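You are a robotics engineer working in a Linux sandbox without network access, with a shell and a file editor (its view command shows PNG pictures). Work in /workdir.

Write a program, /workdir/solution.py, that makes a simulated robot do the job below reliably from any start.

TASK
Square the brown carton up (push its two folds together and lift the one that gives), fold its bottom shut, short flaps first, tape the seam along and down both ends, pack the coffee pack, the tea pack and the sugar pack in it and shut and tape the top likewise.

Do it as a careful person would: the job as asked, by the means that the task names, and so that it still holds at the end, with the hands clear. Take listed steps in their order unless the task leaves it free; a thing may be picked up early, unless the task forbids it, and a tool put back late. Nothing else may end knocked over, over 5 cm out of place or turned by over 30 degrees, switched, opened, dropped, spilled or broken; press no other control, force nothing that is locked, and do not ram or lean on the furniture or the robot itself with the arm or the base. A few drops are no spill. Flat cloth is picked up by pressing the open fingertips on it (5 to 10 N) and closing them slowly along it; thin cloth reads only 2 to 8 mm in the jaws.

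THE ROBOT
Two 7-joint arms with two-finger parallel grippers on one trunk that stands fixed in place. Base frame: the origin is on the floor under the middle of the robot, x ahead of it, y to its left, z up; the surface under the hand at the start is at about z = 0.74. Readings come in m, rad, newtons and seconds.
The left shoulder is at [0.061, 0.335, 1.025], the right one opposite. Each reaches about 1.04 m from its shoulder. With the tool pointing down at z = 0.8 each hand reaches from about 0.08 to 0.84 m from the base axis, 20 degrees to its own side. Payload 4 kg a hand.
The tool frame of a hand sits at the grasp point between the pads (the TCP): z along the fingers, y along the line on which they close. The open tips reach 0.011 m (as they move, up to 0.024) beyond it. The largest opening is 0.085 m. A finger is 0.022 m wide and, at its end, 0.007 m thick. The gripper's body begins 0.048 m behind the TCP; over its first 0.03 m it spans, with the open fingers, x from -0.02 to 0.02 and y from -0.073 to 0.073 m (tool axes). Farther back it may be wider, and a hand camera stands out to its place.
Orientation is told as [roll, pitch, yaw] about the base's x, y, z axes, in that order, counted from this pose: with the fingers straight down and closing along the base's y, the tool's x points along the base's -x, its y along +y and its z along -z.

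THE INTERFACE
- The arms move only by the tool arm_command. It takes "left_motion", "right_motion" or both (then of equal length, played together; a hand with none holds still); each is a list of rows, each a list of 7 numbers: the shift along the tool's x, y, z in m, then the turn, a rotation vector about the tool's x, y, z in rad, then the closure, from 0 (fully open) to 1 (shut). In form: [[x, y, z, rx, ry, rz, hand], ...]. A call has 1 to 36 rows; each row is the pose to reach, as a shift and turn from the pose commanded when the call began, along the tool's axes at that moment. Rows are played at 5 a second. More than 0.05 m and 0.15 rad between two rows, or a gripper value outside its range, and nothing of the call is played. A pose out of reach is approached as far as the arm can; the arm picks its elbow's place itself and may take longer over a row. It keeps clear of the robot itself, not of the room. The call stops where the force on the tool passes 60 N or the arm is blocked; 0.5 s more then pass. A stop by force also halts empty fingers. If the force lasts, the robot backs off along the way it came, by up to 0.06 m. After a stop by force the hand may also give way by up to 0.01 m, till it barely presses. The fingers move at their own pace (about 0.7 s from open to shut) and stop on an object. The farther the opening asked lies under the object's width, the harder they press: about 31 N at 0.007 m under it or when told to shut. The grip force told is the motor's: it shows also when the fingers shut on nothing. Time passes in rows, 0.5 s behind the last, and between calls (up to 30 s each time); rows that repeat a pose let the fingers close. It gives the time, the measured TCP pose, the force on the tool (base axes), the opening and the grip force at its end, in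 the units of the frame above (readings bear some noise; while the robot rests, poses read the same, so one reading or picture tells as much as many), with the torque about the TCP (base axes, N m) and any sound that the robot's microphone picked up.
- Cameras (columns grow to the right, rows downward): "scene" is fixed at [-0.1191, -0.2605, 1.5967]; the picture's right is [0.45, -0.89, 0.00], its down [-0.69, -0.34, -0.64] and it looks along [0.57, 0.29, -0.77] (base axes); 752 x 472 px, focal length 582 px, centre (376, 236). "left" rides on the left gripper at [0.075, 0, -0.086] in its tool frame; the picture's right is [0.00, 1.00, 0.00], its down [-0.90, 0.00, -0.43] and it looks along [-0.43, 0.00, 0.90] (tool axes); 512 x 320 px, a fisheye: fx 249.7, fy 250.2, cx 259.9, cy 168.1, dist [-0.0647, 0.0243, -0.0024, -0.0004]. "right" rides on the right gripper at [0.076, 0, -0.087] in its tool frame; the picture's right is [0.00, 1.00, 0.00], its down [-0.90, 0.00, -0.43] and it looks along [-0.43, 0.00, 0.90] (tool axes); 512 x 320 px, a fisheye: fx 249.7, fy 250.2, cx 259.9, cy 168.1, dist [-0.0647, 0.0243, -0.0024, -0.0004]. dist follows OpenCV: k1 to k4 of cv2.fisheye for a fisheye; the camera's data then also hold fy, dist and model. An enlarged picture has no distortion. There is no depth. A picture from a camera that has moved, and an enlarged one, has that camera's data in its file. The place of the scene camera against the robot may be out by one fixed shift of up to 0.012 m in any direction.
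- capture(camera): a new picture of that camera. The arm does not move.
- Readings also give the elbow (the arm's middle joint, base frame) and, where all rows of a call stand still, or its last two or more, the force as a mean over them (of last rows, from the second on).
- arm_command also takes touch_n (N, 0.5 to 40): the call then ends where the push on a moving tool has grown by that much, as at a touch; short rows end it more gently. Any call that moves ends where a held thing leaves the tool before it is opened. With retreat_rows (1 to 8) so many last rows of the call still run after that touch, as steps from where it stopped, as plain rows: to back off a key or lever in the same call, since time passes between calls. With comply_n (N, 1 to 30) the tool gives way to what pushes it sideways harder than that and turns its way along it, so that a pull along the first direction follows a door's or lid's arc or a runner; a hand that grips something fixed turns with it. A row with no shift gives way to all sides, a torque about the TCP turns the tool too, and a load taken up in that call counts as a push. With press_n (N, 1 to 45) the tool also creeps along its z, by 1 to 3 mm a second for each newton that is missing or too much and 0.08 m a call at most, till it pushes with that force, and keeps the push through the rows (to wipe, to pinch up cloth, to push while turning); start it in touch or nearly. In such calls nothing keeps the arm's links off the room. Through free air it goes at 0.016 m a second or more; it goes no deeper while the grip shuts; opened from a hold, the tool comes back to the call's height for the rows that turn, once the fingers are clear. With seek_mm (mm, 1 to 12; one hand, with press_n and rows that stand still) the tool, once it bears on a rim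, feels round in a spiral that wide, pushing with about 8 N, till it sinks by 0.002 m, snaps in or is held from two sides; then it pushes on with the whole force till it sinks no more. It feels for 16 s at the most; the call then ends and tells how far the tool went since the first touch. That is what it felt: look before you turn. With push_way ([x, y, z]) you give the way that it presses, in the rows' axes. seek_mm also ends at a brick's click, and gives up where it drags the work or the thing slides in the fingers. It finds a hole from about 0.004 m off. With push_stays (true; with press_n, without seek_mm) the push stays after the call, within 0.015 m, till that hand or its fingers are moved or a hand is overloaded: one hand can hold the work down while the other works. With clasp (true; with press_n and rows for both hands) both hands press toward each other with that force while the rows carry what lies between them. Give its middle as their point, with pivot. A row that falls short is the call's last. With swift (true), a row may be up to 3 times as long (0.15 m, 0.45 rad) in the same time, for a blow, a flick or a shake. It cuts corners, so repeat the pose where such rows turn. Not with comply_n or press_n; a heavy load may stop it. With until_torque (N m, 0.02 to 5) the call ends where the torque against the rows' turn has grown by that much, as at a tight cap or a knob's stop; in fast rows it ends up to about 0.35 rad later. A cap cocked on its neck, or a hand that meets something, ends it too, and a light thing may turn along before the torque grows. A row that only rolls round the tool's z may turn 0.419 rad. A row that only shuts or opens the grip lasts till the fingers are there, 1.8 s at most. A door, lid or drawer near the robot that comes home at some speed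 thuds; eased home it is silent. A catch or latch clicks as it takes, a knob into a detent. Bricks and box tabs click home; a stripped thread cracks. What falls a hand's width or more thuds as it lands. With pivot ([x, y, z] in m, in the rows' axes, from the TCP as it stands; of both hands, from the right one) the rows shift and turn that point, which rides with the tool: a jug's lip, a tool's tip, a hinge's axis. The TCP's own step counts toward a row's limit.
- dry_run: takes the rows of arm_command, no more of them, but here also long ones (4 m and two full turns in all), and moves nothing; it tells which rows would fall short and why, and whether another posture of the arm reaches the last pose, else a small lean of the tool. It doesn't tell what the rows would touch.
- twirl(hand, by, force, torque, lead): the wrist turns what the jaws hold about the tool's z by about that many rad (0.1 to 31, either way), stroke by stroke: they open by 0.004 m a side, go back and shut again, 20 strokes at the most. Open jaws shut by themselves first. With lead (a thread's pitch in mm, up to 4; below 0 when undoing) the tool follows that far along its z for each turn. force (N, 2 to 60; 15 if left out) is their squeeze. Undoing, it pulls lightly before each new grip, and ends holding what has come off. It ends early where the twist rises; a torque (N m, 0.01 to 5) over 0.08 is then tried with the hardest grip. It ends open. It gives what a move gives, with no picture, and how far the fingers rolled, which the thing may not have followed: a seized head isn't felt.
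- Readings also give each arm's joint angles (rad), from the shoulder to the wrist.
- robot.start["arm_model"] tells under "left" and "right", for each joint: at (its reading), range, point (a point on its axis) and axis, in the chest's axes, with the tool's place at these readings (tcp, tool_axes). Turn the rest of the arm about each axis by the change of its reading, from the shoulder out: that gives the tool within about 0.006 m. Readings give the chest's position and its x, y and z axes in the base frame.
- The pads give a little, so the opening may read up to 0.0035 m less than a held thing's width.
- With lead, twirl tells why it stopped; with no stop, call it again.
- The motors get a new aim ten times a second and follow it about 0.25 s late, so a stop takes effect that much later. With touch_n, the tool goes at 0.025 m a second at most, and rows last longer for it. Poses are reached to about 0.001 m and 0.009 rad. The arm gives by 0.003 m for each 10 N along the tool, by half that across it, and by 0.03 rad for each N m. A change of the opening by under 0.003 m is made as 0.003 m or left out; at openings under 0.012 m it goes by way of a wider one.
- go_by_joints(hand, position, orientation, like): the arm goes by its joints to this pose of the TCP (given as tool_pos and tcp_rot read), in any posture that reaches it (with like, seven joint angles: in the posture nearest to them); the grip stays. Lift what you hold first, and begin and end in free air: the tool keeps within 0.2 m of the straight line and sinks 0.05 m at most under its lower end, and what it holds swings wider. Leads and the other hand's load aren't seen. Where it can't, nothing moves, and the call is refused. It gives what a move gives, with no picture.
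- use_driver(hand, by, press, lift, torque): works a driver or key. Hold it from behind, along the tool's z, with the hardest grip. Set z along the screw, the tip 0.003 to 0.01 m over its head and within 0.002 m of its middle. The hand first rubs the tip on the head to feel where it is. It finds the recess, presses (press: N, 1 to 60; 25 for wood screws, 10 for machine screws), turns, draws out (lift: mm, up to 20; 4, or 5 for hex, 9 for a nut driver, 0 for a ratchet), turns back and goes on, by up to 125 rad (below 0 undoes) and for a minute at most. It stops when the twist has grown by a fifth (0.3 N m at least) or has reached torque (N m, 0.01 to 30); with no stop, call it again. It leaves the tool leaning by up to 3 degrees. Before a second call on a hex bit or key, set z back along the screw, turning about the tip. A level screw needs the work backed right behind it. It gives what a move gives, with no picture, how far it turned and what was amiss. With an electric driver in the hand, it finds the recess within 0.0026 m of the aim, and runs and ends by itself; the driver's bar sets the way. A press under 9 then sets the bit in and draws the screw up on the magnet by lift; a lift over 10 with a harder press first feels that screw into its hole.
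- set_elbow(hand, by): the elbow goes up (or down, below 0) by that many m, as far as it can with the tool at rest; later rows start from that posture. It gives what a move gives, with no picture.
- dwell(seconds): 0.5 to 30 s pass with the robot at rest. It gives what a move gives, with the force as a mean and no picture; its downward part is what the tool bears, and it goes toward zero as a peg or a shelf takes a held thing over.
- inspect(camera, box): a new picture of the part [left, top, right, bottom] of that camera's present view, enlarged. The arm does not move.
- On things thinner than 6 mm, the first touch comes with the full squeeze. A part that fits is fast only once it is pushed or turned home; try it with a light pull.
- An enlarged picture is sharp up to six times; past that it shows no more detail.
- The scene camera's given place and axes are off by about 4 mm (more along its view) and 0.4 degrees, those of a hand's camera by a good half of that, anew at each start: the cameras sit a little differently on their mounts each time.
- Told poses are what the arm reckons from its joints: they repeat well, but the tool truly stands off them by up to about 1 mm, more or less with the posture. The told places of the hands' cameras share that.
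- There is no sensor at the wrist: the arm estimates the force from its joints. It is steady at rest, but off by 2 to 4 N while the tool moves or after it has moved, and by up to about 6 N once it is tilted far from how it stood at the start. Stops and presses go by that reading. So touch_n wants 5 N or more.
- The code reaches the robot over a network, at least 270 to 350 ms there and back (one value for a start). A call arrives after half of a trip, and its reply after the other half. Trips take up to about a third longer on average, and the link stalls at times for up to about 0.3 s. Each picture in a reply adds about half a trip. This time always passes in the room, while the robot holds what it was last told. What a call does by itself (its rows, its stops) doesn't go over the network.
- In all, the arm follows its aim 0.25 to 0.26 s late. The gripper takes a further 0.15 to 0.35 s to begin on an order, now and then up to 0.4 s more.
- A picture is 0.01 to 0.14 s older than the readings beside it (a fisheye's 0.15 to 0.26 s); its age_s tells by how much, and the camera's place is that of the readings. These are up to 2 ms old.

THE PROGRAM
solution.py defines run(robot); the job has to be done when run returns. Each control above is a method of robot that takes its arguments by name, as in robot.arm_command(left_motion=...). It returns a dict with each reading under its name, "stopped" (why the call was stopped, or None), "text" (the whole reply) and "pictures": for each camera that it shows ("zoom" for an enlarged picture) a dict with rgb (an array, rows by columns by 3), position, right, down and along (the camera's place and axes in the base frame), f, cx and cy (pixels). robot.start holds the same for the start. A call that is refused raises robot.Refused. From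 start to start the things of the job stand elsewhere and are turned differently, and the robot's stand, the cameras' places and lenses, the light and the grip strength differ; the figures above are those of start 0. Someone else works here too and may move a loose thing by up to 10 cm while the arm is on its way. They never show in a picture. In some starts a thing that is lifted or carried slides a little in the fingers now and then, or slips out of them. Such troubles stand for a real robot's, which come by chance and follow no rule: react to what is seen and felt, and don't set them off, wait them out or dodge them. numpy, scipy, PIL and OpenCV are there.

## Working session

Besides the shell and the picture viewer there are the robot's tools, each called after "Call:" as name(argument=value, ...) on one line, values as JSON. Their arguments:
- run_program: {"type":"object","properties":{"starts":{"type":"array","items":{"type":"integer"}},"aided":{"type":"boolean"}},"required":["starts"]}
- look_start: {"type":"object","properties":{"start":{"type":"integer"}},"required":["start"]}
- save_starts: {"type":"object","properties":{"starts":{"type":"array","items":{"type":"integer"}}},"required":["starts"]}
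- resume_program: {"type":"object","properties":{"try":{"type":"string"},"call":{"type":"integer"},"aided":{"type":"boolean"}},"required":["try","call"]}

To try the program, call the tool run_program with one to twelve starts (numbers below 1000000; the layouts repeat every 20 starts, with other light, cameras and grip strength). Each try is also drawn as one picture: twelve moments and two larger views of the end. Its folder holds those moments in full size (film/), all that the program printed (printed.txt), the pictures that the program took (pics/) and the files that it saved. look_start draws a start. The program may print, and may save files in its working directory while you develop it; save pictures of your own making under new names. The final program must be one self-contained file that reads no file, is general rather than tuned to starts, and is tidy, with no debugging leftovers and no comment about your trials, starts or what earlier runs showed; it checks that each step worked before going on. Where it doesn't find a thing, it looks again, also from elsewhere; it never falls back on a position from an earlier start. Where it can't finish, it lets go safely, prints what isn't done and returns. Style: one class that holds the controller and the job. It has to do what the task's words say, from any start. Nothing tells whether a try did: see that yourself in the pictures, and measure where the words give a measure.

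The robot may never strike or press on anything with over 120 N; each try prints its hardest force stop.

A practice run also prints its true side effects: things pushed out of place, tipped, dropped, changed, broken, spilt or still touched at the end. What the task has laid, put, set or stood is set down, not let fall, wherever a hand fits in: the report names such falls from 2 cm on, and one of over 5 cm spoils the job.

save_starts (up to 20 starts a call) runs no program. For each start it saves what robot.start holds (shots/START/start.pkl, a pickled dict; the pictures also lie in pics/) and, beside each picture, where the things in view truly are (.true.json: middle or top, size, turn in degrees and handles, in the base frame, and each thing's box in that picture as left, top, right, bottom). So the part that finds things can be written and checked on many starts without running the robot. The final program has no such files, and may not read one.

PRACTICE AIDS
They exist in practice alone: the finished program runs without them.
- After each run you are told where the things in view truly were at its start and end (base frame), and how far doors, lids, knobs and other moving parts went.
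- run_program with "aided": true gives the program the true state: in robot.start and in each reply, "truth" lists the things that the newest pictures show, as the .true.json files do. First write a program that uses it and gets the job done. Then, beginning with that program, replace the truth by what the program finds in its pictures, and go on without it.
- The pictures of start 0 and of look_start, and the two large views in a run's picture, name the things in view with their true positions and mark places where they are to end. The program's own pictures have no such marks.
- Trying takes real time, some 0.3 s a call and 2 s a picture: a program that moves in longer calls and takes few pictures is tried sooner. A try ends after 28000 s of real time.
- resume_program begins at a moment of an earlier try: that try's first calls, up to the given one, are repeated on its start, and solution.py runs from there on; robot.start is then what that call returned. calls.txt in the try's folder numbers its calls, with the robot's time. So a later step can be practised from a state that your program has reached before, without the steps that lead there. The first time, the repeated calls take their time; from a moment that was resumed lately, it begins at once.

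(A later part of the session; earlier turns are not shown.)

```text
truly, at the start (base frame, m): brown carton middle [0.442, -0.033, 0.742], turned -54.0 degrees; coffee pack middle [0.518, 0.15, 0.76], turned -46.0 degrees; brown carton inside top [0.406, -0.059, 0.813], turned -54.0 degrees; tea pack middle [0.654, 0.247, 0.759], turned 115.0 degrees; sugar pack middle [0.639, 0.12, 0.756], turned 24.0 degrees; brown carton back wall middle [0.524, -0.146, 0.751], turned to 178.0 degrees (shut 90.0, open 0.0); brown carton back bottom flap middle [0.455, -0.196, 0.751], turned to 0.0 degrees (shut 90.0, open 0.0); brown carton right bottom flap middle [0.476, -0.218, 0.744], turned to -0.0 degrees (shut 90.0, open 0.0); brown carton back top flap middle [0.594, -0.095, 0.751], turned to 0.0 degrees (shut 90.0, open 0.0); brown carton front bottom flap middle [0.372, -0.084, 0.742], turned to 0.0 degrees (shut 90.0, open 0.0); brown carton left wall middle [0.424, -0.008, 0.748], turned to 2.0 degrees (shut 90.0, open 0.0); brown carton front top flap middle [0.511, 0.018, 0.742], turned to 0.0 degrees (shut 90.0, open 0.0); brown carton left bottom flap middle [0.357, -0.057, 0.748], turned to 0.0 degrees (shut 90.0, open 0.0); brown carton left top flap middle [0.491, 0.04, 0.748], turned to 0.0 degrees (shut 90.0, open 0.0); carton leaflet middle [0.822, -0.099, 0.873], turned -91.0 degrees; red tape gun middle [0.604, -0.445, 0.769], turned -6.0 degrees
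truly, at the end (base frame, m): brown carton middle [0.521, -0.091, 0.792], turned -91.0 degrees; brown carton right top flap middle [0.449, -0.154, 0.839], turned to 89.9 degrees (shut 90.0, open 0.0); brown carton left top flap middle [0.45, -0.022, 0.839], turned to 89.9 degrees (shut 90.0, open 0.0); brown carton right wall middle [0.448, -0.19, 0.792], turned to 90.8 degrees (shut 90.0, open 0.0); brown carton left wall middle [0.451, 0.014, 0.792], turned to 90.8 degrees (shut 90.0, open 0.0); brown carton front top flap middle [0.486, -0.09, 0.843], turned to 90.2 degrees (shut 90.0, open 0.0); brown carton back top flap middle [0.413, -0.087, 0.843], turned to 90.2 degrees (shut 90.0, open 0.0); brown carton back wall middle [0.378, -0.086, 0.792], turned to 89.2 degrees (shut 90.0, open 0.0); red tape gun middle [0.607, -0.443, 0.769], turned -7.0 degrees
truly, parts that move: brown carton back wall turns from 90 (shut) to 0 (open) degrees: 178 at the start, 45.8 to 178 on the way, 89.2 at the end; brown carton back bottom flap turns from 90 (shut) to 0 (open) degrees: 0 at the start, 0 to 90.3 on the way, 90 at the end; brown carton right bottom flap turns from 90 (shut) to 0 (open) degrees: -0 at the start, -0 to 150.6 on the way, 89.7 at the end; brown carton back top flap turns from 90 (shut) to 0 (open) degrees: 0 at the start, -0.5 to 91.2 on the way, 90.2 at the end; brown carton front bottom flap turns from 90 (shut) to 0 (open) degrees: 0 at the start, 0 to 90.3 on the way, 90 at the end; brown carton left wall turns from 90 (shut) to 0 (open) degrees: 2 at the start, 2 to 134.2 on the way, 90.8 at the end; brown carton front top flap turns from 90 (shut) to 0 (open) degrees: 0 at the start, -1.2 to 90.3 on the way, 90.2 at the end; brown carton left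 bottom flap turns from 90 (shut) to 0 (open) degrees: 0 at the start, 0 to 148.1 on the way, 89.7 at the end
Done: find the things
Done: make room for the carton
Done: square the carton up
Done: fold the bottom shut
Done: tape the bottom
Done: turn the carton upright
Done: pack the coffee, the tea and the sugar
Done: fold the top shut
Done: tape the top

start 210: the program ran to its end; ended at 480 s after 166 calls; force stops 0; side effects: none; picture: runs/063_start210/film.png
truly, at the start (base frame, m): brown carton middle [0.411, -0.113, 0.742], turned -87.0 degrees; coffee pack middle [0.395, 0.167, 0.76], turned 95.0 degrees; brown carton inside top [0.366, -0.115, 0.813], turned -87.0 degrees; tea pack middle [0.556, 0.083, 0.759], turned 105.0 degrees; sugar pack middle [0.683, 0.17, 0.756], turned 131.0 degrees; brown carton back top flap middle [0.504, -0.248, 0.751], turned to 0.0 degrees (shut 90.0, open 0.0); brown carton right top flap middle [0.502, -0.278, 0.744], turned to -0.0 degrees (shut 90.0, open 0.0); brown carton back wall middle [0.418, -0.253, 0.751], turned to 178.0 degrees (shut 90.0, open 0.0); brown carton front top flap middle [0.497, -0.108, 0.742], turned to 0.0 degrees (shut 90.0, open 0.0); brown carton right wall middle [0.419, -0.283, 0.744], turned to 2.0 degrees (shut 90.0, open 0.0); brown carton left top flap middle [0.491, -0.078, 0.748], turned to 0.0 degrees (shut 90.0, open 0.0); brown carton left wall middle [0.409, -0.083, 0.748], turned to 2.0 degrees (shut 90.0, open 0.0); brown carton back bottom flap middle [0.332, -0.257, 0.751], turned to 0.0 degrees (shut 90.0, open 0.0); carton leaflet middle [0.783, -0.196, 0.873], turned -81.0 degrees; brown carton right bottom flap middle [0.337, -0.287,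 0.744], turned to -0.0 degrees (shut 90.0, open 0.0); brown carton front bottom flap middle [0.324, -0.117, 0.742], turned to 0.0 degrees (shut 90.0, open 0.0)
truly, at the end (base frame, m): brown carton middle [0.422, -0.125, 0.742], turned -93.0 degrees; coffee pack middle [0.395, 0.167, 0.76], turned 95.0 degrees; tea pack middle [0.556, 0.083, 0.759], turned 105.0 degrees; sugar pack middle [0.683, 0.17, 0.756], turned 131.0 degrees; brown carton back top flap middle [0.505, -0.177, 0.877], turned to 1.6 degrees (shut 90.0, open 0.0); brown carton back wall middle [0.419, -0.172, 0.878], turned to 109.4 degrees (shut 90.0, open 0.0); brown carton back bottom flap middle [0.333, -0.166, 0.878], turned to 0.0 degrees (shut 90.0, open 0.0); brown carton right top flap middle [0.497, -0.255, 0.809], turned to -0.0 degrees (shut 90.0, open 0.0); brown carton right wall middle [0.414, -0.25, 0.809], turned to 70.6 degrees (shut 90.0, open 0.0); brown carton left wall middle [0.426, -0.047, 0.81], turned to 70.6 degrees (shut 90.0, open 0.0); brown carton left top flap middle [0.509, -0.052, 0.81], turned to -0.5 degrees (shut 90.0, open 0.0); brown carton left bottom flap middle [0.344, -0.042, 0.81], turned to 0.0 degrees (shut 90.0, open 0.0); brown carton right bottom flap middle [0.332, -0.245, 0.809], turned to -0.0 degrees (shut 90.0, open 0.0); brown carton front top flap middle [0.508, -0.131, 0.742], turned to 1.0 degrees (shut 90.0, open 0.0); brown carton front bottom flap middle [0.336, -0.12, 0.742], turned to 0.2 degrees (shut 90.0, open 0.0); carton leaflet middle [0.783, -0.196, 0.873], turned -81.0 degrees
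truly, parts that move: brown carton back top flap turns from 90 (shut) to 0 (open) degrees: 0 at the start, 0 to 1.6 on the way, 1.6 at the end; brown carton right top flap turns from 90 (shut) to 0 (open) degrees: -0 at the start, -0 to -0 on the way, -0 at the end; brown carton back wall turns from 90 (shut) to 0 (open) degrees: 178 at the start, 45 to 178 on the way, 109.4 at the end; brown carton front top flap turns from 90 (shut) to 0 (open) degrees: 0 at the start, 0 to 1 on the way, 1 at the end; brown carton right wall turns from 90 (shut) to 0 (open) degrees: 2 at the start, 2 to 135 on the way, 70.6 at the end; brown carton left top flap turns from 90 (shut) to 0 (open) degrees: 0 at the start, -0.5 to 0 on the way, -0.5 at the end; brown carton left wall turns from 90 (shut) to 0 (open) degrees: 2 at the start, 2 to 135 on the way, 70.6 at the end; brown carton back bottom flap turns from 90 (shut) to 0 (open) degrees: 0 at the start, 0 to 0 on the way, 0 at the end
Done: find the things
Done: make room for the carton
Done: square the carton up
Stopped, because the carton does not stay at the work spot. Not done: fold the bottom shut; tape the bottom; turn the carton upright; pack the coffee, the tea and the sugar; fold the top shut; tape the top

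start 211: the program ran to its end; ended at 2095 s after 732 calls; force stops 0; side effects: none; picture: runs/063_start211/film.png
truly, at the start (base frame, m): brown carton middle [0.643, -0.139, 0.742], turned -131.0 degrees; coffee pack middle [0.476, 0.045, 0.76], turned -29.0 degrees; brown carton inside top [0.609, -0.109, 0.813], turned -131.0 degrees; tea pack middle [0.638, 0.101, 0.759], turned -83.0 degrees; sugar pack middle [0.743, 0.047, 0.756], turned 76.0 degrees; brown carton back bottom flap middle [0.485, -0.187, 0.751], turned to 0.0 degrees (shut 90.0, open 0.0); brown carton back wall middle [0.55, -0.244, 0.751], turned to 178.0 degrees (shut 90.0, open 0.0); brown carton back top flap middle [0.615, -0.301, 0.751], turned to 0.0 degrees (shut 90.0, open 0.0); brown carton front bottom flap middle [0.578, -0.082, 0.742], turned to 0.0 degrees (shut 90.0, open 0.0); brown carton left bottom flap middle [0.6, -0.062, 0.748], turned to 0.0 degrees (shut 90.0, open 0.0); brown carton left wall middle [0.662, -0.116, 0.748], turned to 2.0 degrees (shut 90.0, open 0.0); brown carton front top flap middle [0.708, -0.196, 0.742], turned to 0.0 degrees (shut 90.0, open 0.0); brown carton left top flap middle [0.724, -0.17, 0.748], turned to 0.0 degrees (shut 90.0, open 0.0); red tape gun middle [0.599, -0.511, 0.769], turned 10.0 degrees; serving board middle [0.63, 0.365, 0.748], turned -90.0 degrees
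truly, at the end (base frame, m): brown carton middle [0.606, -0.07, 0.792], turned -91.0 degrees; brown carton right top flap middle [0.533, -0.136, 0.839], turned to 89.9 degrees (shut 90.0, open 0.0); brown carton left top flap middle [0.536, -0.004, 0.839], turned to 89.9 degrees (shut 90.0, open 0.0); brown carton right wall middle [0.533, -0.172, 0.792], turned to 88.7 degrees (shut 90.0, open 0.0); brown carton left wall middle [0.536, 0.032, 0.792], turned to 88.7 degrees (shut 90.0, open 0.0); brown carton back top flap middle [0.498, -0.071, 0.843], turned to 90.2 degrees (shut 90.0, open 0.0); brown carton front top flap middle [0.57, -0.069, 0.843], turned to 90.2 degrees (shut 90.0, open 0.0); brown carton back wall middle [0.462, -0.071, 0.792], turned to 91.3 degrees (shut 90.0, open 0.0); red tape gun middle [0.596, -0.512, 0.769], turned 11.0 degrees; serving board middle [0.63, 0.365, 0.748], turned -90.0 degrees
truly, parts that move: brown carton back bottom flap turns from 90 (shut) to 0 (open) degrees: 0 at the start, 0 to 90.3 on the way, 90 at the end; brown carton back wall turns from 90 (shut) to 0 (open) degrees: 178 at the start, 45 to 178 on the way, 91.3 at the end; brown carton back top flap turns from 90 (shut) to 0 (open) degrees: 0 at the start, -0.3 to 90.9 on the way, 90.2 at the end; brown carton front bottom flap turns from 90 (shut) to 0 (open) degrees: 0 at the start, 0 to 90.3 on the way, 90 at the end; brown carton left bottom flap turns from 90 (shut) to 0 (open) degrees: 0 at the start, 0 to 149.9 on the way, 89.7 at the end; brown carton left wall turns from 90 (shut) to 0 (open) degrees: 2 at the start, 2 to 135 on the way, 88.7 at the end; brown carton front top flap turns from 90 (shut) to 0 (open) degrees: 0 at the start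, -0.5 to 90.3 on the way, 90.2 at the end; brown carton left top flap turns from 90 (shut) to 0 (open) degrees: 0 at the start, -0.1 to 105.5 on the way, 89.9 at the end
Done: find the things
The sugar slipped out of the hand; looking for it.
Done: make room for the carton
Done: square the carton up
Done: fold the bottom shut
The hands look for the tape gun, because the right hand lost what it held.
The hands look for the tape gun, because the right hand lost what it held.
Done: tape the bottom
Done: turn the carton upright
Done: pack the coffee, the tea and the sugar
Done: fold the top shut
The hands look for the tape gun, because the right hand lost what it held.
The hands look for the tape gun, because the right hand lost what it held.
Done: tape the top
```

```bash
cd /workdir; cat runs/063_start210/printed.txt; ls runs/063_start210 runs/063_start210/film; ls runs/063_start210/pics | head -100
```

```text
Done: find the things
Done: make room for the carton
Done: square the carton up
Stopped, because the carton does not stay at the work spot. Not done: fold the bottom shut; tape the bottom; turn the carton upright; pack the coffee, the tea and the sugar; fold the top shut; tape the top
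runs/063_start210:
calls.txt
film
film.png
pics
printed.txt
solution.py

runs/063_start210/film:
00_0s.png
01_32s.png
02_57s.png
03_76s.png
04_101s.png
05_127s.png
06_170s.png
07_206s.png
08_263s.png
09_317s.png
10_404s.png
11_480s.png
000_left.json
000_left.png
000_right.json
000_right.png
000_scene.json
000_scene.png
007_left.json
007_left.png
008_right.json
008_right.png
013_left.json
013_left.png
014_right.json
014_right.png
023_left.json
023_left.png
024_right.json
024_right.png
041_left.json
041_left.png
042_right.json
042_right.png
085_left.json
085_left.png
086_right.json
086_right.png
108_left.json
108_left.png
109_right.json
109_right.png
114_left.json
114_left.png
115_right.json
115_right.png
119_left.json
119_left.png
120_right.json
120_right.png
134_left.json
134_left.png
135_right.json
135_right.png
139_left.json
139_left.png
140_right.json
140_right.png
144_left.json
144_left.png
146_right.json
146_right.png
159_left.json
159_left.png
160_right.json
160_right.png
164_left.json
164_left.png
165_right.json
165_right.png
170_left.json
170_left.png
171_right.json
171_right.png
184_left.json
184_left.png
185_right.json
185_right.png
189_left.json
189_left.png
190_right.json
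190_right.png
194_left.json
194_left.png
195_right.json
195_right.png
```

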